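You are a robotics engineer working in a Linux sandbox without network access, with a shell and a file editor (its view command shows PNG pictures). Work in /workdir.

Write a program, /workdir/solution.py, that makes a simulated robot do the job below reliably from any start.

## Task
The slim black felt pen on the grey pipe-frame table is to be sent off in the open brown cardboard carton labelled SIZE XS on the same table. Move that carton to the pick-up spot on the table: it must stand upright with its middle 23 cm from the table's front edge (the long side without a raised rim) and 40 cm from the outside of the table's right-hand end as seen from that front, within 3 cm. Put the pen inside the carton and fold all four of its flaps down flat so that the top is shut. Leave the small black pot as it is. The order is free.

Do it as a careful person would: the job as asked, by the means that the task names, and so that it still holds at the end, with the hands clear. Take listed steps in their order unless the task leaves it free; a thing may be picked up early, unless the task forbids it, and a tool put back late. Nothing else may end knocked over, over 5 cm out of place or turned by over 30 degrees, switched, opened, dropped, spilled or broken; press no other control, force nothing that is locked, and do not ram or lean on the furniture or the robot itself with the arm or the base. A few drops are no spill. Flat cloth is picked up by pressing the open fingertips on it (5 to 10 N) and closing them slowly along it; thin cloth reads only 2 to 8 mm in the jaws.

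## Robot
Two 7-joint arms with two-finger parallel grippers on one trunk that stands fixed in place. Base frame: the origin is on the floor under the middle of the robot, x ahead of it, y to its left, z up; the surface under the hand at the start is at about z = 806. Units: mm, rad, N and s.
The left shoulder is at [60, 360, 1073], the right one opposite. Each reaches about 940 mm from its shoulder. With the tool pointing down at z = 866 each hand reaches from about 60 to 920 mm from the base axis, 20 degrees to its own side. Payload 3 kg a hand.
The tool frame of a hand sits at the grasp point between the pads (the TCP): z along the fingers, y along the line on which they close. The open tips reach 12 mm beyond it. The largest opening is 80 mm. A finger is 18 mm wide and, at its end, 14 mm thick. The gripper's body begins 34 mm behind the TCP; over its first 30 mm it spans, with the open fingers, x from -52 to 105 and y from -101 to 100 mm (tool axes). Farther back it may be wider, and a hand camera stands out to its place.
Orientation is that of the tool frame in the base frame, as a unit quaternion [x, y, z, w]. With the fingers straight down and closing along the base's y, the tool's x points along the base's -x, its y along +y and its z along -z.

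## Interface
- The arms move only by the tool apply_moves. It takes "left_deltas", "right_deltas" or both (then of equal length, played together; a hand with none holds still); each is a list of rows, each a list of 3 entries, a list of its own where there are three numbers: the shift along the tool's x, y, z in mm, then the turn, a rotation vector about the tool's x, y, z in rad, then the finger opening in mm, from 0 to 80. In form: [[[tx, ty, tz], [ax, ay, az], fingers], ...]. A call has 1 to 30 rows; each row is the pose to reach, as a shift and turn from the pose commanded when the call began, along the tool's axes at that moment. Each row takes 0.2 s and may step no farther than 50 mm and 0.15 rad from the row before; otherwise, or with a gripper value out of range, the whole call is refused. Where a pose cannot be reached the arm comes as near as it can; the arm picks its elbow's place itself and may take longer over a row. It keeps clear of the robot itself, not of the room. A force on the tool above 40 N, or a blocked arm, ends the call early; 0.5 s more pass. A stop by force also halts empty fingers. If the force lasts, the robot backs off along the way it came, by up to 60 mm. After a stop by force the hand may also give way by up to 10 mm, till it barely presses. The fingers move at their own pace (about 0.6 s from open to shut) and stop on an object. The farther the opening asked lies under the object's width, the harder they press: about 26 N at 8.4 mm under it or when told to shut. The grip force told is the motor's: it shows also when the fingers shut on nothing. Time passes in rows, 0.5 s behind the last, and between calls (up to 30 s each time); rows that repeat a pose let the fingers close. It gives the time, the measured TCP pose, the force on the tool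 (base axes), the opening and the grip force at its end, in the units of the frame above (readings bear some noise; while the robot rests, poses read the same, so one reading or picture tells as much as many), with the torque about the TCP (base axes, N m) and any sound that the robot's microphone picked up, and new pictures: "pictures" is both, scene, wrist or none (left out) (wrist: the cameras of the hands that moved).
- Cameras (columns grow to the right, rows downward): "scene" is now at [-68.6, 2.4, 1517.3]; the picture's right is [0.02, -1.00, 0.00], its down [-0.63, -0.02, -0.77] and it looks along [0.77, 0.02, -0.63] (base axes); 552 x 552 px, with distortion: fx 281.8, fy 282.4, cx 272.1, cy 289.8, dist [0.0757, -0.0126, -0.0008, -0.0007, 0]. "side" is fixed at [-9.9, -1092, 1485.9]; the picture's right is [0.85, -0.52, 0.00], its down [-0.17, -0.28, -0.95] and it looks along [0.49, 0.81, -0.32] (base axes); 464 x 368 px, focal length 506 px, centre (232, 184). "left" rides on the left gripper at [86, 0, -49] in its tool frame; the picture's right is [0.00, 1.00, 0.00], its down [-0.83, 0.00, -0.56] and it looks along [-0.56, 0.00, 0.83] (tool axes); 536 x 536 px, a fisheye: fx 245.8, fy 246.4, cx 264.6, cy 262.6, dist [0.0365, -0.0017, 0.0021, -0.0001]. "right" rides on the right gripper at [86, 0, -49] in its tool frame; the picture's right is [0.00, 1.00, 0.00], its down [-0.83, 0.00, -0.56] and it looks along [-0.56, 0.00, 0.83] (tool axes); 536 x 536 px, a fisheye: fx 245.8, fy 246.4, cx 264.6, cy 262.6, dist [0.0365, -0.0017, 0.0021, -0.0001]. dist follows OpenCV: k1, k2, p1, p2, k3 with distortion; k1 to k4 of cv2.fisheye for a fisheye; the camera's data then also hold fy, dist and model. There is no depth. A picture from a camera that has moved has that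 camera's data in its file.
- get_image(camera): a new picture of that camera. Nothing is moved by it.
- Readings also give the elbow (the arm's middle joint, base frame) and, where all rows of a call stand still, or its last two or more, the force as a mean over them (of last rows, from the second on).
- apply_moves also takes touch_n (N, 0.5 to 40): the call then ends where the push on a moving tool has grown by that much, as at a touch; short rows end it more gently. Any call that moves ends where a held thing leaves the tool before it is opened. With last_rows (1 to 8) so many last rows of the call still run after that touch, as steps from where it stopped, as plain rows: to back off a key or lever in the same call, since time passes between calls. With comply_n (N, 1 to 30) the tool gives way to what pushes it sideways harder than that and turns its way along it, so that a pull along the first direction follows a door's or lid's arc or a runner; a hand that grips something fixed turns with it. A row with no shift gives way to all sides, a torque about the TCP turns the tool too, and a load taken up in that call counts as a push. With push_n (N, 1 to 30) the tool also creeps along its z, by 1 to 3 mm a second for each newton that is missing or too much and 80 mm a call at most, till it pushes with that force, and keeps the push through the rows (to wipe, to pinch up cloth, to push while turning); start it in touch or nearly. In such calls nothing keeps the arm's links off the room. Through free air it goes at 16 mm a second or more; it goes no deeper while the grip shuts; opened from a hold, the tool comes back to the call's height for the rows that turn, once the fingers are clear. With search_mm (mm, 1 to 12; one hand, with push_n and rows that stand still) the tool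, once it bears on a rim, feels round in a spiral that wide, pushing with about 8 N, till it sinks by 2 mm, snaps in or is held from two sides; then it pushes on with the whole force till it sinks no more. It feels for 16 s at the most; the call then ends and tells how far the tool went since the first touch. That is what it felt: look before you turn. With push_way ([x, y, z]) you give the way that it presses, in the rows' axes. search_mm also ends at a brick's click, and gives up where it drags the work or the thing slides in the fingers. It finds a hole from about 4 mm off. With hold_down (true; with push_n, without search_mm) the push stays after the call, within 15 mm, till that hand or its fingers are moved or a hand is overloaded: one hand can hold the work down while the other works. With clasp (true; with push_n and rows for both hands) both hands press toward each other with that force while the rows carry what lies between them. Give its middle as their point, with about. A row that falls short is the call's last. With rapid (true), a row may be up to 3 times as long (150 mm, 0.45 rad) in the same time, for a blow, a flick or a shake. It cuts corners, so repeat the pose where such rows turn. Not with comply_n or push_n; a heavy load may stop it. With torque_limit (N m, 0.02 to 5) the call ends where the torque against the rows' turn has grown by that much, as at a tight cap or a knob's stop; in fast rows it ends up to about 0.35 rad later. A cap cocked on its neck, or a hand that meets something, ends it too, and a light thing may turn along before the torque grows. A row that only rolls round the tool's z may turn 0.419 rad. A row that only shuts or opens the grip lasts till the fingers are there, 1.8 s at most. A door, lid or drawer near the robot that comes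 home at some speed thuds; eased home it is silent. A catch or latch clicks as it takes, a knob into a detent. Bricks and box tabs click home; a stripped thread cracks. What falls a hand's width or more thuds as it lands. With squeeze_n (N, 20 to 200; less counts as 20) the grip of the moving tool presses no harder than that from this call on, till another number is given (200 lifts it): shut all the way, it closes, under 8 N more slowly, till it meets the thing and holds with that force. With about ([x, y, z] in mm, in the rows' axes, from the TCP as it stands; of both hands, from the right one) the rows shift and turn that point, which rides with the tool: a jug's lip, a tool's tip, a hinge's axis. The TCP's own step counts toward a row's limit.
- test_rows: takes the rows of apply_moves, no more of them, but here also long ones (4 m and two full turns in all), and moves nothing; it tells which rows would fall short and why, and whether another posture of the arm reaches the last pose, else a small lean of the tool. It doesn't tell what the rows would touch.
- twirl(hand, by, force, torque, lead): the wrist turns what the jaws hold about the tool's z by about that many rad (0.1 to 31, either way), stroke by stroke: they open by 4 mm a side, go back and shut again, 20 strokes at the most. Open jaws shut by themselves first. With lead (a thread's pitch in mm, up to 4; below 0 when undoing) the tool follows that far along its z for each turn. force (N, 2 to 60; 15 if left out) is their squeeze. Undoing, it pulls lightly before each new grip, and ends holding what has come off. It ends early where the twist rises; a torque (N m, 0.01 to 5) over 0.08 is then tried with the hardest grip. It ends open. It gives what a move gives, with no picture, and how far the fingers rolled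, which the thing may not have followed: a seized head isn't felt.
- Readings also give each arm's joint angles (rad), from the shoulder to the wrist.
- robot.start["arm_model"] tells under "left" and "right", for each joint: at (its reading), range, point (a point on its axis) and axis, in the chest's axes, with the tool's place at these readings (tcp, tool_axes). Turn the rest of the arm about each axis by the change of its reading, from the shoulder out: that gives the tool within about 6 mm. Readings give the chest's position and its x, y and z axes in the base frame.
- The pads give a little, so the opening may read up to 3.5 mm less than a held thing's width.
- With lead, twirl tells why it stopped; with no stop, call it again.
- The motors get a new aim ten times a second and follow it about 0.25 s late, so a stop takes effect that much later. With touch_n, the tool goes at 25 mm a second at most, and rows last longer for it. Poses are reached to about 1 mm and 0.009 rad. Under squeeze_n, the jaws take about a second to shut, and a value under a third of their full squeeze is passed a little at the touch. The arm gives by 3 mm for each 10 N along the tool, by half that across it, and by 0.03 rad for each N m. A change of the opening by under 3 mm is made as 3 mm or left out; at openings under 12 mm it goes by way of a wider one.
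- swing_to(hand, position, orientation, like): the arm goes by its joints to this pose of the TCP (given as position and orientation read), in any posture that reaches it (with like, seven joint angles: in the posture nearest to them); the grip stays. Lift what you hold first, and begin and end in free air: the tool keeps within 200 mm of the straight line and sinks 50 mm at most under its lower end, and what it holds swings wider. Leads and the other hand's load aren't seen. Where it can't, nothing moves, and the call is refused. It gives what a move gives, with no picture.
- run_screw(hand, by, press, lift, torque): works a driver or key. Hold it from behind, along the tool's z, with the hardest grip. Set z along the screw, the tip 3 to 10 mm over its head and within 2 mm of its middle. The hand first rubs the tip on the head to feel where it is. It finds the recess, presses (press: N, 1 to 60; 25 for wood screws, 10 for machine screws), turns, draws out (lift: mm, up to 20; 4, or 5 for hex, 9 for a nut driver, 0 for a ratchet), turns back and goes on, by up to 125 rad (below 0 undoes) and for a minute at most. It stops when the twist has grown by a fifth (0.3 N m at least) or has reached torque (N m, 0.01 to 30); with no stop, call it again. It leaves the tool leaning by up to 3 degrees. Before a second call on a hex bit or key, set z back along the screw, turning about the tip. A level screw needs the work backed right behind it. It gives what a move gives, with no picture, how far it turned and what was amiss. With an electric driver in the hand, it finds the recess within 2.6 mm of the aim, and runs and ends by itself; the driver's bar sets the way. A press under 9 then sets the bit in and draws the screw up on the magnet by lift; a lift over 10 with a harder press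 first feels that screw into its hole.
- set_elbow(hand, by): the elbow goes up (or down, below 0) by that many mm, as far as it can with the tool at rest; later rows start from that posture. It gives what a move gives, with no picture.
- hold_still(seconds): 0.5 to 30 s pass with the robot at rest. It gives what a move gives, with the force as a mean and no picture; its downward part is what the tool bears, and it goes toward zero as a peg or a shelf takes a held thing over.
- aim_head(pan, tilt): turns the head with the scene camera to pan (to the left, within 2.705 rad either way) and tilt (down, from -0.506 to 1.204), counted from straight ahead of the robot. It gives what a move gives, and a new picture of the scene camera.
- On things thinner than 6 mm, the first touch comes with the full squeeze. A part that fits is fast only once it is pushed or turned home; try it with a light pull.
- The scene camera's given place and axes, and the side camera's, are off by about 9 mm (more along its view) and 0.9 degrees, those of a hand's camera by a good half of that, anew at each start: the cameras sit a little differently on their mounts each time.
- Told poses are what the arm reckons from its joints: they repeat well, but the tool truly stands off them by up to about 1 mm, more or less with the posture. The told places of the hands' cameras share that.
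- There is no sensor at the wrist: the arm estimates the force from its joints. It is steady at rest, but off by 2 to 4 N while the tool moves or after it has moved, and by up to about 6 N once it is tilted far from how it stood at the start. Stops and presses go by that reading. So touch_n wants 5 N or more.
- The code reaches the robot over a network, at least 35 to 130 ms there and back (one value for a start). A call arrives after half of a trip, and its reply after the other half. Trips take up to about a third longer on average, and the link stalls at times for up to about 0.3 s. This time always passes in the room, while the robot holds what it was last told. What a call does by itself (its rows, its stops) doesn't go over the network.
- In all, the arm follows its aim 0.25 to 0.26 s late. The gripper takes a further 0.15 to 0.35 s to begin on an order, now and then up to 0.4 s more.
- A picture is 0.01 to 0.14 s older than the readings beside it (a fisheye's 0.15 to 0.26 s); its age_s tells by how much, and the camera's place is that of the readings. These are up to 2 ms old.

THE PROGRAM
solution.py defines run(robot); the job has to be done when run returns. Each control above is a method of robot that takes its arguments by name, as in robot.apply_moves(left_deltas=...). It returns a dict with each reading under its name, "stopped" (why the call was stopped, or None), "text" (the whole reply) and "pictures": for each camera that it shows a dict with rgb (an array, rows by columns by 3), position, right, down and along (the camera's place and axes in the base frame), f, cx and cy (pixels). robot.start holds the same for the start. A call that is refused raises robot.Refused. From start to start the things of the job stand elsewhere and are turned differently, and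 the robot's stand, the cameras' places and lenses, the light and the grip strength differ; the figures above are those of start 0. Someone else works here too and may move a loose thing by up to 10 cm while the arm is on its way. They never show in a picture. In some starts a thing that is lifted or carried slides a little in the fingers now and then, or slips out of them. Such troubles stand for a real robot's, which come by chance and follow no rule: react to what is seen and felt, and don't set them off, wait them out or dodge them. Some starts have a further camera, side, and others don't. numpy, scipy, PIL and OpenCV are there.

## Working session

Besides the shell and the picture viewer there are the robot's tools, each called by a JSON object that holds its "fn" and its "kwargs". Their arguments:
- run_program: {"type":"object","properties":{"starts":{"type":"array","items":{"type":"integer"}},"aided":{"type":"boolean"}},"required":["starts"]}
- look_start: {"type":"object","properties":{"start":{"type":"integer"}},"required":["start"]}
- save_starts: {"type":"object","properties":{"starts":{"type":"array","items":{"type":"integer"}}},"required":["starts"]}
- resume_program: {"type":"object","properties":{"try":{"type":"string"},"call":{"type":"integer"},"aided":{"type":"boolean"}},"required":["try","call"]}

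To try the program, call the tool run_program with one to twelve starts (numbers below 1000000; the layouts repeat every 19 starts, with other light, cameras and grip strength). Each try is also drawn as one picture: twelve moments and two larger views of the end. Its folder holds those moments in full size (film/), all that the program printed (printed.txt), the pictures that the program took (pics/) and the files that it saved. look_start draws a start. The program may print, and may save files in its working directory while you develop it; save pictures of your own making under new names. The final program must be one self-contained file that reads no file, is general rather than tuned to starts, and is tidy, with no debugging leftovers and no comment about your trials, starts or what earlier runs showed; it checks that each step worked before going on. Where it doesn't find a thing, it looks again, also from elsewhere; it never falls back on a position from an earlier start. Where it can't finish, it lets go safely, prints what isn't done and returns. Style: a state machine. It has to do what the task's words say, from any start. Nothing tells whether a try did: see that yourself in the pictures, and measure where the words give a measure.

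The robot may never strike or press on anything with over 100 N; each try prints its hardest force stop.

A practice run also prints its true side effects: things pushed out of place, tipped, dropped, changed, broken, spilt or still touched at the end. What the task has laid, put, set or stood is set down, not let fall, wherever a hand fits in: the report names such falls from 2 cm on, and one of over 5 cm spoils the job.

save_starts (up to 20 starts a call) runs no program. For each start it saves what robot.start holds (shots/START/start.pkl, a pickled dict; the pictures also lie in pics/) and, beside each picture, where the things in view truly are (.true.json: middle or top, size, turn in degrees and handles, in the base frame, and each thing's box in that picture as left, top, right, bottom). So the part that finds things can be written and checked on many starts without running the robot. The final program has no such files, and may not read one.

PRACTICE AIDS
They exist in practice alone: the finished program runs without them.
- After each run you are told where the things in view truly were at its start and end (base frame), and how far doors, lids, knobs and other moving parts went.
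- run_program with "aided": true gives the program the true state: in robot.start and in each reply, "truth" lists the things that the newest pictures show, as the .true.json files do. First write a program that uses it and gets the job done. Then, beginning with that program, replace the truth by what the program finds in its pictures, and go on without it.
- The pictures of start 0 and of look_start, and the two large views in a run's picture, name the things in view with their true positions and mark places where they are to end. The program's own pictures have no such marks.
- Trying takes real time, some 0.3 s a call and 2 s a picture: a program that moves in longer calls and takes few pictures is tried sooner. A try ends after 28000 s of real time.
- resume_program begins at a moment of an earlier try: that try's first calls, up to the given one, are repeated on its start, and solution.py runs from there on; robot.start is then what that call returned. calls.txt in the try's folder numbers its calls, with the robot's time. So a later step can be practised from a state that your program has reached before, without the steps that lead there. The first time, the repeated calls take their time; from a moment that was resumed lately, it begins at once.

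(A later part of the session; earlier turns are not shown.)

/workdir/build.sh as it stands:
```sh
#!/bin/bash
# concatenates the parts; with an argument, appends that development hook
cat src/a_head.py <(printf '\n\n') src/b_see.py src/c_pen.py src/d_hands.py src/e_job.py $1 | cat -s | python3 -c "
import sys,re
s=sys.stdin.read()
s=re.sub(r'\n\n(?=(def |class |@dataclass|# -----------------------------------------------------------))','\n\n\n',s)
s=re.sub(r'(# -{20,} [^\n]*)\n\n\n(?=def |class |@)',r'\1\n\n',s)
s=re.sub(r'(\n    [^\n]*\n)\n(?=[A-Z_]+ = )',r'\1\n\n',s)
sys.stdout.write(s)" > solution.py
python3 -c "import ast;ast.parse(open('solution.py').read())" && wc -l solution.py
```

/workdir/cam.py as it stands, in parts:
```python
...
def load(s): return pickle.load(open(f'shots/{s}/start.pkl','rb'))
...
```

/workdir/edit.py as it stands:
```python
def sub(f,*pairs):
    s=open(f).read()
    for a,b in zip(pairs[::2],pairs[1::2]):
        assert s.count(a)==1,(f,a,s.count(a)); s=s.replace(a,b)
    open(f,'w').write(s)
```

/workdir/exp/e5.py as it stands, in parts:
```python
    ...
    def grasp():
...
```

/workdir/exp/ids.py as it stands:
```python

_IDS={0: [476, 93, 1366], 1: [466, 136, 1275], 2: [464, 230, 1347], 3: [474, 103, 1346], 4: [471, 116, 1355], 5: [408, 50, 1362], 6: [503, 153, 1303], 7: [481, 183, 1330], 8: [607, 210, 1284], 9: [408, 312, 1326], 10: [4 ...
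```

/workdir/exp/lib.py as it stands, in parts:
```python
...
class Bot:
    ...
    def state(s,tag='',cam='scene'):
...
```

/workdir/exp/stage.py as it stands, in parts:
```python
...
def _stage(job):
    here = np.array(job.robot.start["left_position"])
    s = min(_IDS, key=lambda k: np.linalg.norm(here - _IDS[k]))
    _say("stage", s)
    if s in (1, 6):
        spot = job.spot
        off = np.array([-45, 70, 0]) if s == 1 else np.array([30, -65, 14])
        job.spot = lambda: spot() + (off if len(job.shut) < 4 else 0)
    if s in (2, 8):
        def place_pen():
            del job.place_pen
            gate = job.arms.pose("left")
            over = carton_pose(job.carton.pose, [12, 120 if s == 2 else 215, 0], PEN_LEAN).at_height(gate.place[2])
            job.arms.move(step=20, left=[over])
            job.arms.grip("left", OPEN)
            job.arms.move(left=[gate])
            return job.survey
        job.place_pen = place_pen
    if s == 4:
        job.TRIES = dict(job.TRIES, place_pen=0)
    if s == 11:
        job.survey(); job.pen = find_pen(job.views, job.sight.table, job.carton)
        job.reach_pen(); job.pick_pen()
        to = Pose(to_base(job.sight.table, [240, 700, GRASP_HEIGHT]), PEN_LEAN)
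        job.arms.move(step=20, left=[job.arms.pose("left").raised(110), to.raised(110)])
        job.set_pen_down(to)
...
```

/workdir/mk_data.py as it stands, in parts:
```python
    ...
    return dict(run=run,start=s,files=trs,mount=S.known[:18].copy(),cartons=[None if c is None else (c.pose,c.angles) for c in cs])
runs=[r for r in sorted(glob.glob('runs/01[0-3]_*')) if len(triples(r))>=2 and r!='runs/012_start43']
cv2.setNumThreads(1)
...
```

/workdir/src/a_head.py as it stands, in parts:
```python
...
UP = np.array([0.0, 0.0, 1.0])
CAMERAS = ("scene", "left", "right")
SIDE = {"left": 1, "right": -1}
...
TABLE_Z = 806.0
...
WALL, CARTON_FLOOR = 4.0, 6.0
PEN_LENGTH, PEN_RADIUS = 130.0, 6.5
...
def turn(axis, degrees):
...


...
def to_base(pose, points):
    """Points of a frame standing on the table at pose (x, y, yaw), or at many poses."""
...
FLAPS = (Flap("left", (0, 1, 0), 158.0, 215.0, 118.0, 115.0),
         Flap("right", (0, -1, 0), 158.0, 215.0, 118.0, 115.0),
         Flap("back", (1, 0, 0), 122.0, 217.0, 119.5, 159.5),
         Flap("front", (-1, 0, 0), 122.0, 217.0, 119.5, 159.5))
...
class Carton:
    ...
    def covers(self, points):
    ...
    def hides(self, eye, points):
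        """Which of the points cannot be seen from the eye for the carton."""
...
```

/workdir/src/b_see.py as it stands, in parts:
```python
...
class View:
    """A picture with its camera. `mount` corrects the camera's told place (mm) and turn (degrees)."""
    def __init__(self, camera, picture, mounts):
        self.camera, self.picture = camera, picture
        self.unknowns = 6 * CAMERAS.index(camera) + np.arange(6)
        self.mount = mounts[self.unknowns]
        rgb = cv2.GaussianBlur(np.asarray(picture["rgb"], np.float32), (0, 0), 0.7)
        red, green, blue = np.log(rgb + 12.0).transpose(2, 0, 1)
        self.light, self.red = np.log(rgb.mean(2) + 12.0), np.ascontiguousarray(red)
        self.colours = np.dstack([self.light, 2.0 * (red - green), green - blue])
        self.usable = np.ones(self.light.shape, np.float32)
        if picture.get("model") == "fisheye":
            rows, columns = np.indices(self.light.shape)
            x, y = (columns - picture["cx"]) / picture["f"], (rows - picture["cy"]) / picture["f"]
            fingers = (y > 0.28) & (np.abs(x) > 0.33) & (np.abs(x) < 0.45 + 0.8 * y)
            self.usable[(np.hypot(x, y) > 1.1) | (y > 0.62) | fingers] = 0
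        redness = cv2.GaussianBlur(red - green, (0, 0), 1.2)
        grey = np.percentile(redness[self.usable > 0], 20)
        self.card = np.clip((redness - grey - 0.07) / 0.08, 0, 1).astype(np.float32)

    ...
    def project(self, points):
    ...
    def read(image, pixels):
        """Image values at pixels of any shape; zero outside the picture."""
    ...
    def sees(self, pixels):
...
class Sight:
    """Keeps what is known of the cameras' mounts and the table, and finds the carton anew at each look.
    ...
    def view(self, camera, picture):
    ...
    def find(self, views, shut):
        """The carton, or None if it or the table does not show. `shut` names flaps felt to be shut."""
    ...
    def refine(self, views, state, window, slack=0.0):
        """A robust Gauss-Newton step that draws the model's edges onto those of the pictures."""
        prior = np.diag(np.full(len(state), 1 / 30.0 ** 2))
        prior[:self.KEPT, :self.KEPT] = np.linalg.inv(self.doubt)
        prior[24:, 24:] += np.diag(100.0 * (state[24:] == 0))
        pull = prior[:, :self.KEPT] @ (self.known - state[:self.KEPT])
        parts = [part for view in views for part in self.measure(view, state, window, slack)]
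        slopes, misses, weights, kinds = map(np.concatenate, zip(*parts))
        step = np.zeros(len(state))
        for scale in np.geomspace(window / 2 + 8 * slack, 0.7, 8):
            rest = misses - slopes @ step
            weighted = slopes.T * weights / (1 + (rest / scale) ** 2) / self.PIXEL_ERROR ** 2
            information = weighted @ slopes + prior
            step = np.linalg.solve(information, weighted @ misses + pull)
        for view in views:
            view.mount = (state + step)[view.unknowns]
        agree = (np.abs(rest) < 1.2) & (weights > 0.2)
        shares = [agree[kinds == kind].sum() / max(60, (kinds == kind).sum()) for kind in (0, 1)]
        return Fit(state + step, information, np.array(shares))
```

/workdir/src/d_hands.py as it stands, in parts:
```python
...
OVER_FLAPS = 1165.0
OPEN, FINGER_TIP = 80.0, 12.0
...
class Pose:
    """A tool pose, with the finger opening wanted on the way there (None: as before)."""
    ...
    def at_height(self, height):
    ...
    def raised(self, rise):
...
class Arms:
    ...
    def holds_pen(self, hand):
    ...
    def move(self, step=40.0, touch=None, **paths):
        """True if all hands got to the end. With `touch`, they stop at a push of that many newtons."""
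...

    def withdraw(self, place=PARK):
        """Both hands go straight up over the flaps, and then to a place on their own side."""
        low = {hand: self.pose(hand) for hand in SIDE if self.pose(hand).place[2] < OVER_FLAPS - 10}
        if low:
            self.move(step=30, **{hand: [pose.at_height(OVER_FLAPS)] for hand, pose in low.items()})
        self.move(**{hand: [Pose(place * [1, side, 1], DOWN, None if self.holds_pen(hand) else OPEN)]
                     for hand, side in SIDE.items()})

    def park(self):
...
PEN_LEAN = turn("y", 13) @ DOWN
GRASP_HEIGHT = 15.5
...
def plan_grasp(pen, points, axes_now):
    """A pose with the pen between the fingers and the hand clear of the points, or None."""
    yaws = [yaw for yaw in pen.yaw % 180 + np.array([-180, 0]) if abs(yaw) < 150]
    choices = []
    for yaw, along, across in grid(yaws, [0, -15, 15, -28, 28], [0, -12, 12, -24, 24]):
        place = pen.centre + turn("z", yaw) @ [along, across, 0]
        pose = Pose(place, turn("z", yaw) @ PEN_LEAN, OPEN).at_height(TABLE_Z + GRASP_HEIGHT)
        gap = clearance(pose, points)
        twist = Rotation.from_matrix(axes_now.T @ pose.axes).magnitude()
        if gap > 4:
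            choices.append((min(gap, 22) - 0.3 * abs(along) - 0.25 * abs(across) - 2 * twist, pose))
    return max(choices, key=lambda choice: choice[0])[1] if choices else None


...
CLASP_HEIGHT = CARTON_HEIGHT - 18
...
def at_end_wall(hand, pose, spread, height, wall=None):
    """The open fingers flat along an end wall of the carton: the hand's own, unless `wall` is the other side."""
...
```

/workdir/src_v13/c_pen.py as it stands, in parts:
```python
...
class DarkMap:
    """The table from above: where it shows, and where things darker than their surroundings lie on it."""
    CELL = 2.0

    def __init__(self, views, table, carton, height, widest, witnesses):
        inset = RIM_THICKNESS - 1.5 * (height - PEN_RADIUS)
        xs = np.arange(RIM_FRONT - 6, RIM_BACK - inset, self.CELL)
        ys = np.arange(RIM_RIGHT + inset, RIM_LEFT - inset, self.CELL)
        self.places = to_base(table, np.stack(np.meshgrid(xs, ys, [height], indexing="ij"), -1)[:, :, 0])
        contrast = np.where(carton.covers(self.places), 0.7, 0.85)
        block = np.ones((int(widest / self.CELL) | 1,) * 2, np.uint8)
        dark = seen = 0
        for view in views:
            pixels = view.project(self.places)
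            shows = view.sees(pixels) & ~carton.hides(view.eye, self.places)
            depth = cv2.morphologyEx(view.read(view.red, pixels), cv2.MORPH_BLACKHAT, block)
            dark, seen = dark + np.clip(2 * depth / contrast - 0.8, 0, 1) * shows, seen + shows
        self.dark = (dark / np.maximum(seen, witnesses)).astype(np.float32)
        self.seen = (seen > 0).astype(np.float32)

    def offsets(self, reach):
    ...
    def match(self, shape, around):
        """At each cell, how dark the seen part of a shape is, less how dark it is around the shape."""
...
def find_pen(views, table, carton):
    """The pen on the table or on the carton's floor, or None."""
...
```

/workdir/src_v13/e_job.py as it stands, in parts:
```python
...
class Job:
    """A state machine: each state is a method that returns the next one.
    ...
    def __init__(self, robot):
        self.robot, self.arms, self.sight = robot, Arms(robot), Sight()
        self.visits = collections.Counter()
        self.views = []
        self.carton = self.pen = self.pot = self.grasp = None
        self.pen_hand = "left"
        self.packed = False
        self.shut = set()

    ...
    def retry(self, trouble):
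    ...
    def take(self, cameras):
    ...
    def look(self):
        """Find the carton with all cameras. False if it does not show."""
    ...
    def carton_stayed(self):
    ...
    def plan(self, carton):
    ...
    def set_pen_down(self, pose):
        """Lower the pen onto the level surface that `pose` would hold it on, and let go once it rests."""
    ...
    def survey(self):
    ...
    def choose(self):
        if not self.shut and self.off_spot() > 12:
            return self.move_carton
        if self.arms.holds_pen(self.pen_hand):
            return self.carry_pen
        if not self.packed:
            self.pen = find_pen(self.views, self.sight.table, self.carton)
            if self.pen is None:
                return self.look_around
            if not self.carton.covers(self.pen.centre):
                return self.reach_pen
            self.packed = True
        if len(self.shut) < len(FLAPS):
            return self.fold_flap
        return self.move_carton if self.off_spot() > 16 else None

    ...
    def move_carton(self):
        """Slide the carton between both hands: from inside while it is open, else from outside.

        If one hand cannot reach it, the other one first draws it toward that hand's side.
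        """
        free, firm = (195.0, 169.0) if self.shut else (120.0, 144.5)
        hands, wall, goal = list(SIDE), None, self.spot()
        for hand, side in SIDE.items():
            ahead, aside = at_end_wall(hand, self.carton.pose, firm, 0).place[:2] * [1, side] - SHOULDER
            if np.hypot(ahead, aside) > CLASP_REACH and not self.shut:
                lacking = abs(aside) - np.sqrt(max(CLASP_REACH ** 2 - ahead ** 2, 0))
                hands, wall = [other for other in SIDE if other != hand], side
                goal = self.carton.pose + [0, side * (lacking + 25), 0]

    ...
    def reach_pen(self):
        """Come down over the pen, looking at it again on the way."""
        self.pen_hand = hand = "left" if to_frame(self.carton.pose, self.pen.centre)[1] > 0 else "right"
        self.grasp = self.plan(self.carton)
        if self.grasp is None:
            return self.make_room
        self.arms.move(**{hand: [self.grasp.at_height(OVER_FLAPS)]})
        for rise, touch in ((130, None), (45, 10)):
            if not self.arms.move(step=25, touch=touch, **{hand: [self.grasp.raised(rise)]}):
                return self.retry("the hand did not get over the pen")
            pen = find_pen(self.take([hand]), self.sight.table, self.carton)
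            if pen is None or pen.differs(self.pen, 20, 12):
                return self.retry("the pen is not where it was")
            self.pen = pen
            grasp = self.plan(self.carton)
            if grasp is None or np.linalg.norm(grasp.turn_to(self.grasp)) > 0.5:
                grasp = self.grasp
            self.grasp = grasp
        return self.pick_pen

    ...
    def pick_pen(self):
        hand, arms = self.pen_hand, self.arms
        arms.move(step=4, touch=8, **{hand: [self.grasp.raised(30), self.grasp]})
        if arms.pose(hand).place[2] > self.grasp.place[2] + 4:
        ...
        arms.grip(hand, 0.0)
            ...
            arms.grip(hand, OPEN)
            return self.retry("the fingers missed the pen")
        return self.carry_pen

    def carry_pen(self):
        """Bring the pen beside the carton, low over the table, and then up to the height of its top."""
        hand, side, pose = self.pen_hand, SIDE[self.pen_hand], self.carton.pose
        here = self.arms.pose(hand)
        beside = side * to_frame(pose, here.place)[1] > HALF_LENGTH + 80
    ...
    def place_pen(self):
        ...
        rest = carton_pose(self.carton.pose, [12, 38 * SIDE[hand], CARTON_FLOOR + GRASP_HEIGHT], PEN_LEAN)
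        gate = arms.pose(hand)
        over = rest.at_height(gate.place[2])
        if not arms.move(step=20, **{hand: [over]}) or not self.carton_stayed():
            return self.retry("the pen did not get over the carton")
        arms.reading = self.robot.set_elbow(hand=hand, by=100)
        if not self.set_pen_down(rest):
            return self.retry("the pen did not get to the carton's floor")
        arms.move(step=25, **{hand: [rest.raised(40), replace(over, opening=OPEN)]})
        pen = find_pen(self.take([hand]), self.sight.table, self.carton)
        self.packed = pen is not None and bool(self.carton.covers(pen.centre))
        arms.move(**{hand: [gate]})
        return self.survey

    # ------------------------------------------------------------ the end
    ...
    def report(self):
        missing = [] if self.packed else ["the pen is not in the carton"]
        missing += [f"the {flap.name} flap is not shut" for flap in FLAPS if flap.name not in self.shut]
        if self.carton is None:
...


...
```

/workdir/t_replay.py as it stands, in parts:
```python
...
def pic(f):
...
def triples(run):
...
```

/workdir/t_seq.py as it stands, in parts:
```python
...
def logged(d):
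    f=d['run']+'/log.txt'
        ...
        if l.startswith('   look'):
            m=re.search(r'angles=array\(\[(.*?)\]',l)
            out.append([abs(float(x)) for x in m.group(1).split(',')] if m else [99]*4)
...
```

```bash
cd /workdir && grep -v "^   t=" runs/014_start1/log.txt | tail -52 | cut -c1-150 | grep -v "choose" | sed 's/Carton(pose=array//; s/angles=array//; s/np.float32//' | head -30; grep -n -A9 "choose -> move_carton" runs/014_start1/log.txt | tail -11 | cut -c1-330; echo; grep "   pen" runs/014_start2/log.txt | awk '{printf "%s ", $NF}'; python3 - <<'EOF'
exec(open('t_replay.py').read().split("if __name__=='__main__':\n    for run")[0])
tr=triples('runs/014_start2')[-10:-6]
Image.fromarray(np.hstack([np.vstack([pic(t[k])['rgb'][60:440,40:500] for k in ('left','right')]) for t in tr])).save('v/tmp3.png')
EOF
```

```text
   look ([589.2,  21.1,   0. ]), ([8. , 7.3, 0.6, 0.3])) [0.72, 0.66] [ 401.2 -450.8    0.1]
   moved False ((0.7901644), array([0., 0., 0.]))
   moved False ((0.8013769), array([-4.,  0.,  0.]))
move_carton -> survey
   look ([607.3, -51.1,   0.1]), ([-5.4,  5.8,  0.6,  0.1])) [0.73, 0.71] [ 400.5 -450.7    0.1]
   look ([610.3, -50.1,   0.1]), ([7.7, 7.5, 1. , 0.8])) [0.74, 0.59] [ 401.3 -450.2   -0. ]
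   moved False ((0.80450326), array([-4.,  0.,  0.]))
   moved False ((0.7966011), array([0., 0., 0.]))
move_carton -> survey
   look ([609.6, -51.4,   0. ]), ([-1.4,  5. ,  0.1, -0.4])) [0.79, 0.66] [ 400.  -450.3    0. ]
   look ([613.1, -50.5,  -0.1]), ([-8.2,  6.8,  0.2,  0.2])) [0.74, 0.73] [ 400.5 -449.6   -0.1]
   moved False ((0.8012566), array([-4.,  0.,  0.]))
   moved False ((0.7828481), array([-4.,  0.,  0.]))
move_carton -> survey
   look ([611.6, -51.1,  -0.1]), ([ 4.7,  5.2, -0.3, -0.6])) [0.78, 0.65] [ 399.9 -450.1   -0.1]
   look ([613.4, -50.2,  -0. ]), ([-7.4,  7. ,  0.2, -0.2])) [0.78, 0.74] [ 400.2 -449.5   -0.1]
   moved False ((0.8252024), array([-4.,  0.,  0.]))
   moved False ((0.8025029), array([0., 0., 0.]))
move_carton -> survey
   look ([612.6, -50.9,  -0. ]), ([-0. ,  5.1, -0.1, -0.6])) [0.76, 0.63] [ 399.4 -449.5   -0.1]
   look ([614.3, -50.5,   0.1]), ([-2. ,  7. ,  0.1, -0.4])) [0.78, 0.73] [ 399.2 -449.1   -0.1]
   moved False ((0.84938586), array([-4.,  0.,  0.]))
   moved False ((0.81201977), array([0., 0., 0.]))
move_carton -> survey
   look ([612.7, -51. ,  -0. ]), ([-1.1,  6. ,  0.1, -0.4])) [0.78, 0.64] [ 399.  -449.4   -0.1]
   look ([616. , -50.7,  -0.1]), ([-2.1,  6.9,  0.2,  0.2])) [0.76, 0.7] [ 399.7 -449.1   -0.2]
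   moved False ((0.815124), array([-4.,  0.,  0.]))
   moved False ((0.7970605), array([0., 0., 0.]))
move_carton -> survey
   look ([614.2, -51.2,  -0.3]), ([-2.7,  5.2,  0. , -0.4])) [0.77, 0.68] [ 399.4 -449.6   -0.2]
172-   t=335.8 True  left [ 617.1  145.5 1066.7] err [ 0.2  0.3 -0.3] F [-0.8, 0.6, 0.5] w 80.1 q [ 0.5  0.1 -0.2  1.9  0.2  1.  -1.4] right [ 614.9 -245.4 1066.9] err [ 0.1 -0.6 -0.1] F [0.6, -1.0, 2.5] w 79.7 q [ 0.2  0.  -0.   2.   0.2  1.  -1.5]
173-   moved False (np.float32(0.8487276), array([-4.,  0.,  0.]))
174-   t=339.0 True  left [ 616.9  144.8 1004.3] err [-0.  -0.4  0.3] F [-1.0, -0.2, -1.6] w 80.1 q [ 0.5  0.2 -0.2  2.   0.2  0.9 -1.4] right [ 615.4 -244.8 1003.9] err [ 0.6 -0.  -0.1] F [0.8, 0.4, 1.0] w 79.7 q [ 0.2  0.1 -0.   2.1  0.2  0.9 -1.5]
175-   moved False (np.float32(0.8110525), array([0., 0., 0.]))
176-   t=345.7 True  left [ 631.1  145.5 1003.7] err [-0.   0.7 -0.3] F [-1.8, -0.9, -1.6] w 80.1 q [ 0.5  0.2 -0.2  2.   0.3  0.9 -1.4] right [ 629.2 -245.3 1003.2] err [-0.8 -0.1 -0.8] F [0.8, 0.7, 2.1] w 79.7 q [ 0.2  0.2 -0.   2.1  0.2  0.9 -1.6]
177-   t=347.4 True  left [ 631.1  144.  1165.2] err [-0.  -0.8  0.2] F [-1.2, 0.1, -1.3] w 80.1 q [ 0.5  0.1 -0.1  1.7  0.2  1.3 -1.3] right [ 630.6 -245.1 1165.7] err [0.6 0.1 0.7] F [0.8, 0.4, 1.5] w 79.7 q [ 0.2  0.  -0.   1.8  0.2  1.3 -1.5]
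178-move_carton -> survey
--
182:choose -> move_carton
183-   t=353.2 True  left [ 479.6  329.6 1290.9] err [-0.4 -0.4  0.9] F [-0.7, -0.1, -2.0] w 80.1 q [ 0.3 -0.4 -0.2  1.9 -0.1  1.6  0.1] right [ 480.1 -330.6 1290. ] err [ 0.1 -0.6  0. ] F [-0.3, -0.6, 0.9] w 79.7 q [ 0.  -0.4  0.   1.9  0.   1.6  0.1]
184-give_up -> None

0.97 1.00 0.50 0.97 1.00 1.00 0.37 0.47 0.42 0.51 0.37 0.41 0.52 0.36 0.43 0.55 
```

View /workdir/v/tmp3.png

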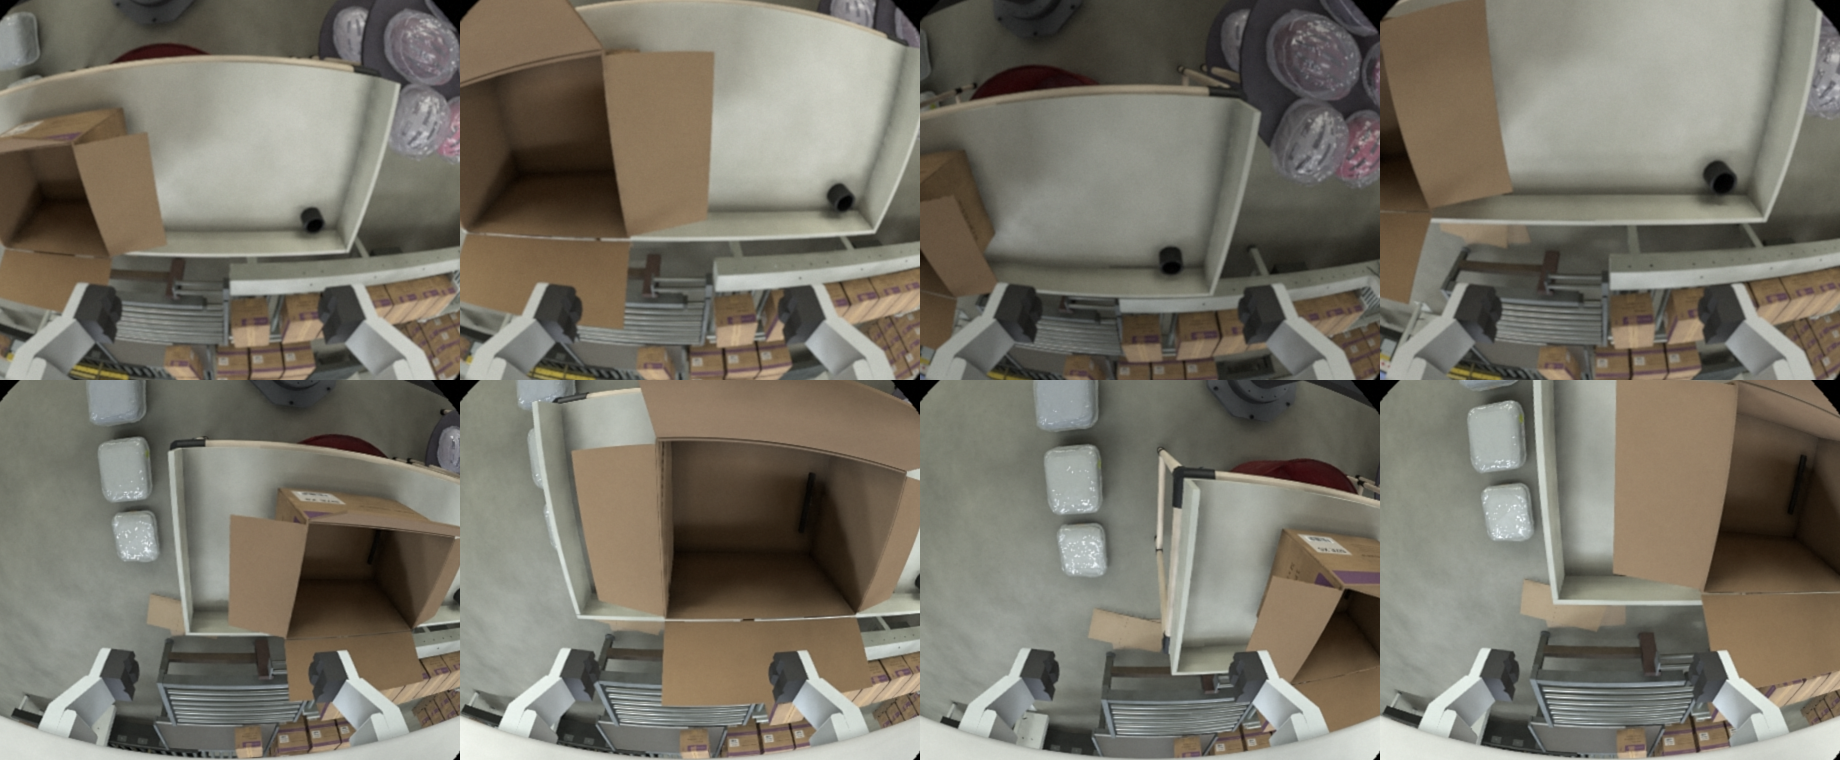

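```bash
cd /workdir && grep -n "fold_flap -> survey" -A5 runs/014_start1/log.txt | tail -6 | cut -c1-120; grep -n "" runs/014_start1/calls.txt | sed -n '84,92p' | cut -c1-120; cat > exp/clasp.py <<'EOF'

def run(robot):
    job = Job(robot); job.shut = {f.name for f in FLAPS}; job.survey(); job.look(); job.look()
    a = job.arms; pose = job.carton.pose; print(pose)
    def go(spread, h, **k): return a.move(**k, **{hand: [at_end_wall(hand, pose, spread, h)] * 3 for hand in SIDE})
    go(195, OVER_FLAPS - TABLE_Z); go(195, CLASP_HEIGHT, step=10)
    for s in (175, 171, 169, 168, 167, 166, 165, 164):
        ok = go(s, CLASP_HEIGHT, step=4); r = a.reading
        print(s, ok, r["left_force"], r["right_force"], "half gap %.1f" % ((r["left_position"][1] - r["right_position"][1]) / 2))
        if r["left_force"][1] > 22: break
    go(195, CLASP_HEIGHT, step=5); a.park()
EOF
./build.sh "exp/clasp.py"
```

```text
86:fold_flap -> survey
87-   t=166.3 True  right [ 551.3   19.8 1164.6] err [ 0.1 -0.8 -0.4] F [0.4, 0.4, 0.7] w 0.0 q [ 0.2  0.2  0.6  1.6 -0.
88-   t=168.8 True  left [ 480.3  330.  1290. ] err [0.3 0.  0. ] F [-0.8, 0.1, -1.7] w 80.1 q [ 0.1 -0.4  0.   1.9  0. 
89-   look Carton(pose=array([586.3,  20. ,  -0. ]), angles=array([6.9, 6.3, 1.4, 1. ])) [0.81, 0.62] [ 402.  -451.2    
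90-survey -> choose
91-choose -> move_carton
84:84 168.9 s get_image
85:85 169.0 s get_image
86:86 173.6 s apply_moves
87:87 173.6 s get_image
88:88 173.7 s get_image
89:89 173.8 s get_image
90:90 179.3 s apply_moves
91:91 179.3 s get_image
92:92 182.5 s apply_moves
1007 solution.py
```

```bash
cd /workdir && python3 - <<'EOF'
from edit import sub
sub('src/b_see.py','100.0 * (state[24:] == 0)','100.0 * (np.abs(state[24:]) < 1)')
EOF
./build.sh "exp/clasp.py"
```

```text
1007 solution.py
```

{"fn": "resume_program", "kwargs": {"try": "runs/014_start1", "call": 85, "aided": true}}

```text
start 1: the program ran to its end; ended at 200 s after 22 calls; force stops 0; side effects: none; picture: runs/015_start1/film.png
truly, at the start (base frame, mm): packing carton middle [591.0, -145.0, 913.0], turned -90.0 degrees; pipe table top [630.0, -170.0, 806.0], turned -90.0 degrees; slim felt pen middle [553.0, 447.0, 813.0], turned -176.0 degrees; left flap middle [591.0, 69.0, 1003.0], turned to 198.1 degrees (shut 0.0, open 112.0); right flap middle [591.0, -359.0, 1003.0], turned to 198.1 degrees (shut 0.0, open 112.0); front flap middle [444.0, -145.0, 1076.0], turned to 114.0 degrees (shut 0.0, open 112.0); back flap middle [738.0, -145.0, 1076.0], turned to 114.0 degrees (shut 0.0, open 112.0)
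truly, at the end (base frame, mm): packing carton middle [586.0, 22.0, 913.0], turned -90.0 degrees; pipe table top [630.0, -170.0, 806.0], turned -90.0 degrees; slim felt pen middle [598.0, 61.0, 819.0], turned -180.0 degrees; left flap middle [586.0, 121.0, 1019.0], turned to -0.0 degrees (shut 0.0, open 112.0); right flap middle [586.0, -78.0, 1019.0], turned to -0.0 degrees (shut 0.0, open 112.0); front flap middle [525.0, 22.0, 1023.0], turned to -0.0 degrees (shut 0.0, open 112.0); back flap middle [647.0, 22.0, 1023.0], turned to -0.0 degrees (shut 0.0, open 112.0)
truly, parts that move: left flap turns from 0 (shut) to 112 (open) degrees: 198.1 at the start, -0 to 198.2 on the way, -0 at the end; right flap turns from 0 (shut) to 112 (open) degrees: 198.1 at the start, -0 to 198.4 on the way, -0 at the end; front flap turns from 0 (shut) to 112 (open) degrees: 114 at the start, -0 to 114.4 on the way, -0 at the end; back flap turns from 0 (shut) to 112 (open) degrees: 114 at the start, -0 to 114.3 on the way, -0 at the end
[5.88116192e+02 2.21246817e+01 1.04436757e-01]
175 True [0.5, 0.0, -0.6] [-0.6, -0.5, 1.3] half gap 174.9
171 True [0.1, -0.8, -0.2] [-0.5, -1.6, 2.8] half gap 171.0
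169 True [0.5, 3.1, -1.0] [0.0, -4.3, 2.1] half gap 170.4
168 True [0.6, 9.2, -0.8] [1.0, -9.1, 1.5] half gap 169.9
167 True [0.3, 14.9, -1.1] [0.9, -14.3, 1.4] half gap 169.4
166 True [-0.7, 20.6, -1.3] [1.7, -20.5, 1.6] half gap 169.2
165 True [1.1, 28.2, -1.3] [0.3, -28.4, 0.5] half gap 168.6
```

```bash
cd /workdir && sed -i 's/(195.0, 169.0)/(195.0, 167.5)/' src/e_job.py && cat > mk_pen.py <<'EOF'
exec(open('t_replay.py').read().split("if __name__=='__main__':\n    for run")[0])
import re
from multiprocessing import Pool
def one(run):
    """sets of pictures with fitted state, and whether the pen lies in the carton"""
    trs=triples(run); S=Sight(); out=[]; used={f for t in trs for f in t.values()}
    items=sorted([(int(os.path.basename(t['scene'])[:3]),t) for t in trs]+[(int(os.path.basename(f)[:3]),{'left':f}) for f in glob.glob(run+'/pics/*_left.png') if f not in used and '/000_' not in f],key=lambda x:x[0])
    log=[l for l in open(run+'/log.txt') if not l.startswith('   t=')]
    nlook=sum(l.startswith('   look') for l in log[:max([i for i,l in enumerate(log) if l.startswith('place_pen -> survey')],default=len(log))])
    if run.endswith('014_start2'): nlook=len(trs)-10
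    k=0; c=None
    for j,(n,t) in enumerate(items):
        if len(t)==3:
            if k>nlook and not run.endswith('014_start2'): break
            cc=S.find([S.view(q,pic(t[q])) for q in CAMERAS],()); k+=1
            if cc is None: continue
            c=cc; inside=k>nlook
        else: inside=k==nlook and len(items[j+1][1])==3 and not run.endswith(('014_start2','014_start4'))
        out.append(dict(run=run,n=n,files=t,known=S.known.copy(),pose=c.pose,angles=c.angles,inside=inside))
    return out
runs=[r for r in sorted(glob.glob('runs/01[2-4]_*')) if r!='runs/012_start43']
cv2.setNumThreads(1)
with Pool(2) as p: R=sum(p.map(one,runs,1),[])
pickle.dump(R,open('pen.pkl','wb')); print(len(R),sum(r['inside'] for r in R))
EOF
export OMP_NUM_THREADS=1 OPENBLAS_NUM_THREADS=1; timeout 570 python3 mk_pen.py; cat > t_floor.py <<'EOF'
exec(open('t_replay.py').read().split("if __name__=='__main__':\n    for run")[0])
R=[r for r in pickle.load(open('pen.pkl','rb')) if r['inside'] and (len(r['files'])==1 or r['run'].endswith('014_start2'))]
rows=[[],[],[]]
for r in R[:20:2]+R[-12:-7]:
    k='left' if len(r['files'])==1 else 'right'; p=pic(r['files'][k]); v=View(k,p,r['known'])
    G=np.stack(np.meshgrid(np.arange(120,-121,-2.),np.arange(60,-60,-2.)+(40 if k=='left' else 100),[12.],indexing='ij'),-1)[:,:,0]
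    px=v.project(to_base(r['pose'],G)); rgb=v.read(cv2.GaussianBlur(p['rgb'].astype(np.float32),(0,0),.7),px)
    L=np.log(rgb+5); rows[0].append(np.clip(rgb*2,0,255)); rows[1].append(np.repeat(np.clip((L[...,0]-2)*90,0,255)[...,None],3,2)); rows[2].append(np.repeat(np.clip((L[...,0]-L[...,2]+.2)*220,0,255)[...,None],3,2))
    i=np.unravel_index(L[30:90,5:55,0].argmin(),(60,50)); print(r['run'][5:],rgb[30:90,5:55][i],np.median(rgb[30:90,5:55].reshape(-1,3),0),end=' | ')
Image.fromarray(cv2.resize(np.vstack([np.hstack(x) for x in rows]).astype(np.uint8),None,fx=1.8,fy=1.8)).save('v/floor.png')
EOF
python3 t_floor.py
```

```text
multiprocessing.pool.RemoteTraceback: 
"""
Traceback (most recent call last):
  File "/workdir/mk_pen.py", line 18, in one
    else: inside=k==nlook and len(items[j+1][1])==3 and not run.endswith(('014_start2','014_start4'))
                                  ~~~~~^^^^^
IndexError: list index out of range
"""

The above exception was the direct cause of the following exception:

Traceback (most recent call last):
  File "/workdir/mk_pen.py", line 23, in <module>
    with Pool(2) as p: R=sum(p.map(one,runs,1),[])
                             ~~~~~^^^^^^^^^^^^
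IndexError: list index out of range
Traceback (most recent call last):
  File "/workdir/t_floor.py", line 2, in <module>
    R=[r for r in pickle.load(open('pen.pkl','rb')) if r['inside'] and (len(r['files'])==1 or r['run'].endswith('014_start2'))]
                              ~~~~^^^^^^^^^^^^^^^^
FileNotFoundError: [Errno 2] No such file or directory: 'pen.pkl'
```

View /workdir/v/floor.png

```text
The path /workdir/v/floor.png does not exist. Please provide a valid path.
```

```bash
cd /workdir && sed -i "s/inside=k==nlook and len/inside=k==nlook and j+1<len(items) and len/" mk_pen.py && export OMP_NUM_THREADS=1 OPENBLAS_NUM_THREADS=1; timeout 570 python3 mk_pen.py && python3 t_floor.py
```

```text
212 56
012_start38 [9.7 5.8 2.8] [55.3 36.3 22.5] | 012_start40 [3.6 2.2 1.6] [29.9 19.2  9.8] | 012_start42 [9.3 5.6 2.6] [58.8 38.9 26.1] | 012_start45 [5.  2.  0.8] [31.2 20.5 11.1] | 013_start46 [14.4 10.3  5.8] [56.6 39.2 24.8] | 013_start48 [12.   7.7  4.4] [50.1 34.3 21.3] | 013_start51 [5.1 3.7 2.3] [34.4 23.2 12.6] | 013_start53 [12.7  8.9  6.4] [51.3 34.9 22.3] | 013_start55 [4.2 3.1 1.7] [39.2 28.2 17.7] | 013_start57 [9.9 4.8 2.1] [58.3 43.4 29. ] | 014_start2 [6.6 4.5 2.2] [37.8 27.3 15.9] | 014_start2 [8.3 6.  2.8] [33.8 25.  15.2] | 014_start2 [5.1 2.8 0.8] [111.9  90.4  88.7] | 014_start2 [7.  4.6 1.7] [35.4 26.3 15.7] | 014_start2 [6.7 5.1 2. ] [31.  22.6 13.4] | 
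```

View /workdir/v/floor.png

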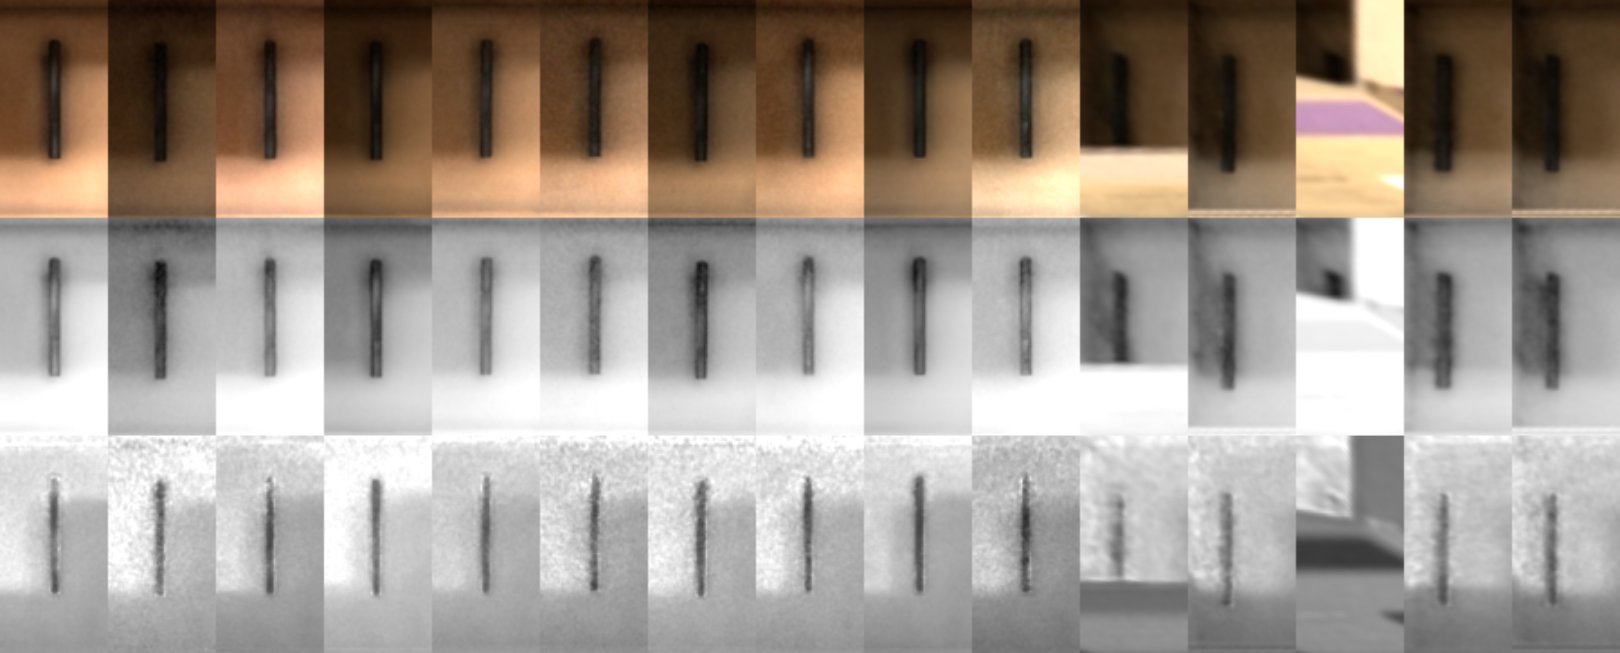

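```bash
cd /workdir && cat > t_in.py <<'EOF'
exec(open('t_replay.py').read().split("if __name__=='__main__':\n    for run")[0])
from multiprocessing import Pool
R=pickle.load(open('pen.pkl','rb'))
VAR=[(12,0,.7),(5,0,.8),(5,1,1.0),(5,1.5,1.1),(3,1,1.1),(5,2,1.2)]
def one(r):
    views=[View(k,pic(f),r['known']) for k,f in r['files'].items()]; c=Carton(r['pose'],r['angles']); out=[]
    G=to_base(c.pose,np.stack(np.meshgrid(np.arange(-150,151,2.),np.arange(-190,191,2.),[12.],indexing='ij'),-1)[:,:,0]); ins=c.covers(G)
    ch=DarkMap.__new__(DarkMap); x,y=ch.offsets(90)
    for k,a,con in VAR:
        dark=seen=0
        for v in views:
            L=np.log(cv2.GaussianBlur(v.picture['rgb'].astype(np.float32),(0,0),.7)+k); img=(1+a)*L[...,0]-a*L[...,2]
            px=v.project(G); sh=v.sees(px)&~c.hides(v.eye,G)&ins
            d=cv2.morphologyEx(v.read(img,px),cv2.MORPH_BLACKHAT,np.ones((21,21),np.uint8))
            dark=dark+np.clip(2*d/con-.8,0,1)*sh; seen=seen+sh
        ch.dark=(dark/np.maximum(seen,1)).astype(np.float32); ch.seen=(seen>0).astype(np.float32); b=0
        for yaw in np.radians(np.arange(0,180,5)):
            al,st=np.abs(x*np.cos(yaw)+y*np.sin(yaw)),np.abs(y*np.cos(yaw)-x*np.sin(yaw))<5
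            b=max(b,ch.match(st&(al<65),st&(np.abs(al-83)<7)).max())
        out.append(b)
    return out
cv2.setNumThreads(1)
with Pool(2) as p: S=np.array(p.map(one,R,4))
np.set_printoptions(precision=2)
ins=np.array([r['inside'] for r in R]); single=np.array([len(r['files'])==1 for r in R]); two=np.array([r['run'].endswith('014_start2') for r in R])
print('hand over carton min',S[ins&single].min(0)); print('park, laid: pct10',np.percentile(S[ins&~single&~two],10,axis=0),'median',np.median(S[ins&~single&~two],0))
print('dropped\n',S[ins&two][:5]); neg=S[~ins]; print('empty: max',neg.max(0),'97%',np.percentile(neg,97,axis=0))
for i in np.argsort(-S[:,2]*~ins)[:4]: print(R[i]['run'],R[i]['n'],list(R[i]['files']),S[i])
EOF
export OMP_NUM_THREADS=1 OPENBLAS_NUM_THREADS=1; timeout 570 python3 t_in.py
```

```text
hand over carton min [0.73 0.75 0.99 0.98 0.97 0.97]
park, laid: pct10 [0.7  0.72 0.85 0.85 0.82 0.84] median [0.84 0.85 0.92 0.94 0.91 0.93]
dropped
 [[0.38 0.6  0.79 0.84 0.79 0.86]
 [0.46 0.63 0.84 0.91 0.83 0.94]
 [0.42 0.44 0.38 0.36 0.36 0.34]
 [0.5  0.66 0.91 0.95 0.9  0.96]
 [0.24 0.41 0.84 0.92 0.85 0.95]]
empty: max [0.46 0.52 0.35 0.36 0.29 0.42] 97% [0.35 0.39 0.27 0.3  0.26 0.34]
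runs/014_start8 2 ['scene', 'left', 'right'] [0.17 0.33 0.35 0.36 0.29 0.42]
runs/013_start51 20 ['scene', 'left', 'right'] [0.2  0.3  0.33 0.33 0.28 0.33]
runs/012_start44 2 ['scene', 'left', 'right'] [0.17 0.26 0.29 0.35 0.26 0.38]
runs/012_start40 2 ['scene', 'left', 'right'] [0.37 0.34 0.28 0.29 0.26 0.28]
```

```bash
cd /workdir && python3 - <<'EOF'
from edit import sub
sub('src/b_see.py','''        self.light, self.red = np.log(rgb.mean(2) + 12.0), np.ascontiguousarray(red)
''','''        self.light, self.red = np.log(rgb.mean(2) + 12.0), np.ascontiguousarray(red)
        self.brown = 2.5 * np.log(rgb[..., 0] + 5.0) - 1.5 * np.log(rgb[..., 2] + 5.0)
''')
sub('src/c_pen.py','''    """The table from above: where it shows, and where things darker than their surroundings lie on it."""
''','''    """The table from above: where it shows, and where things darker than their surroundings lie on it.

    On the carton's floor, a black thing differs from a shadow in that it is also less brown.
    """
''','''        contrast = np.where(carton.covers(self.places), 0.7, 0.85)
''','''        inside = carton.covers(self.places)
        self.places[inside] += CARTON_FLOOR * UP
''','''            depth = cv2.morphologyEx(view.read(view.red, pixels), cv2.MORPH_BLACKHAT, block)
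            dark, seen = dark + np.clip(2 * depth / contrast - 0.8, 0, 1) * shows, seen + shows
''','''            on_card, on_table = (cv2.morphologyEx(view.read(image, pixels), cv2.MORPH_BLACKHAT, block)
                                 for image in (view.brown, view.red))
            depth = np.where(inside, on_card / 1.1, on_table / 0.85)
            dark, seen = dark + np.clip(2 * depth - 0.8, 0, 1) * shows, seen + shows
''')
sub('src/d_hands.py','''        place = pen.centre + turn("z", yaw) @ [along, across, 0]
        pose = Pose(place, turn("z", yaw) @ PEN_LEAN, OPEN).at_height(TABLE_Z + GRASP_HEIGHT)
''','''        place = pen.centre + turn("z", yaw) @ [along, across, GRASP_HEIGHT - PEN_RADIUS]
        pose = Pose(place, turn("z", yaw) @ PEN_LEAN, OPEN)
''','''    def withdraw(self''','''    def lift_elbow(self, hand):
        """This keeps the forearm off the front flap when the hand goes into the carton."""
        self.reading = self.robot.set_elbow(hand=hand, by=100)

    def withdraw(self''')
sub('src/e_job.py','''        self.packed = False
''','''        self.laid = self.packed = False
''','''            if not self.carton.covers(self.pen.centre):
                return self.reach_pen
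            self.packed = True
''','''            if not self.carton.covers(self.pen.centre):
                return self.reach_pen
            if not self.laid and self.visits["reach_pen"] < 5 and self.plan(self.carton):
                return self.reach_pen
            self.packed = True
''','''        self.arms.move(**{hand: [self.grasp.at_height(OVER_FLAPS)]})
        for rise''','''        self.arms.move(**{hand: [self.grasp.at_height(OVER_FLAPS)]})
        if self.carton.covers(self.grasp.place):
            self.arms.lift_elbow(hand)
        for rise''','''            return self.retry("the fingers missed the pen")
        return self.carry_pen
''','''            return self.retry("the fingers missed the pen")
        self.laid = False
        arms.move(step=15, **{hand: [arms.pose(hand).raised(30)]})
        if not arms.holds_pen(hand):
            return self.retry("the pen slipped out of the fingers")
        return self.place_pen if self.carton.covers(self.grasp.place) else self.carry_pen
''','''        gate = arms.pose(hand)
        over = rest.at_height(gate.place[2])
        if not arms.move(step=20, **{hand: [over]}) or not self.carton_stayed():
            return self.retry("the pen did not get over the carton")
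        arms.reading = self.robot.set_elbow(hand=hand, by=100)
        if not self.set_pen_down(rest):
            return self.retry("the pen did not get to the carton's floor")
        arms.move(step=25, **{hand: [rest.raised(40), replace(over, opening=OPEN)]})
        pen = find_pen(self.take([hand]), self.sight.table, self.carton)
        self.packed = pen is not None and bool(self.carton.covers(pen.centre))
        arms.move(**{hand: [gate]})
        return self.survey
''','''        if not arms.move(step=20, **{hand: [rest.at_height(arms.pose(hand).place[2])]}) or not self.carton_stayed():
            return self.retry("the pen did not get over the carton's floor")
        arms.lift_elbow(hand)
        self.laid = self.set_pen_down(rest)
        if not self.laid:
            return self.retry("the pen was not set down on the carton's floor")
        arms.move(step=25, **{hand: [rest.raised(40), replace(rest.raised(250), opening=OPEN)]})
        pen = find_pen(self.take([hand]), self.sight.table, self.carton)
        self.packed = pen is not None and bool(self.carton.covers(pen.centre))
        return self.survey
''','''        missing = [] if self.packed else ["the pen is not in the carton"]
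''','''        if self.packed and not self.laid:
            print("The pen slipped into the carton, and the hand could not take it up again to set it down.")
        missing = [] if self.packed else ["the pen is not in the carton"]
''')
s=open('exp/stage.py').read()
s=s.replace('if s in (2, 8):','if s in (2, 8, 13, 9):').replace('[12, 120 if s == 2 else 215, 0]','[12, {2: 120, 8: 68, 13: 38, 9: -20}[s], 0]').replace("            job.arms.move(left=[gate])\n","")
open('exp/stage.py','w').write(s)
EOF
./build.sh "exp/hook.py exp/ids.py exp/stage.py"; export OMP_NUM_THREADS=1; python3 t_pen.py 0 3 5 9 12 | cut -c1-120
```

```text
1066 solution.py
             0 pen 0.96 [-3.5 -1.5] -0.6 0.4s pot 0.91 [372.4 982.4] flaps [ 0.2 -0.3 -1.1  0.6]
             3 pen 0.95 [-3.2 -5.2] 0.4 0.4s pot 0.93 [ 288.5 1022.9] flaps [-1.5 -2.   1.2  0.2]
             5 pen 0.98 [-6.6 -3.6] 0.5 0.4s pot 0.91 [372.2 974.8] flaps [-0.6 -0.8  2.4  0.9]
             9 pen 0.96 [-9.7  6.3] -0.1 0.4s pot 0.87 [ 368.1 1079.9] flaps [-0.9 -0.4  3.   0.9]
            12 pen 0.99 [-3.1 -0. ] -0.4 0.4s pot 0.81 [ 310.1 1015.5] flaps [-0.8 -0.8  0.4 -2.1]
```

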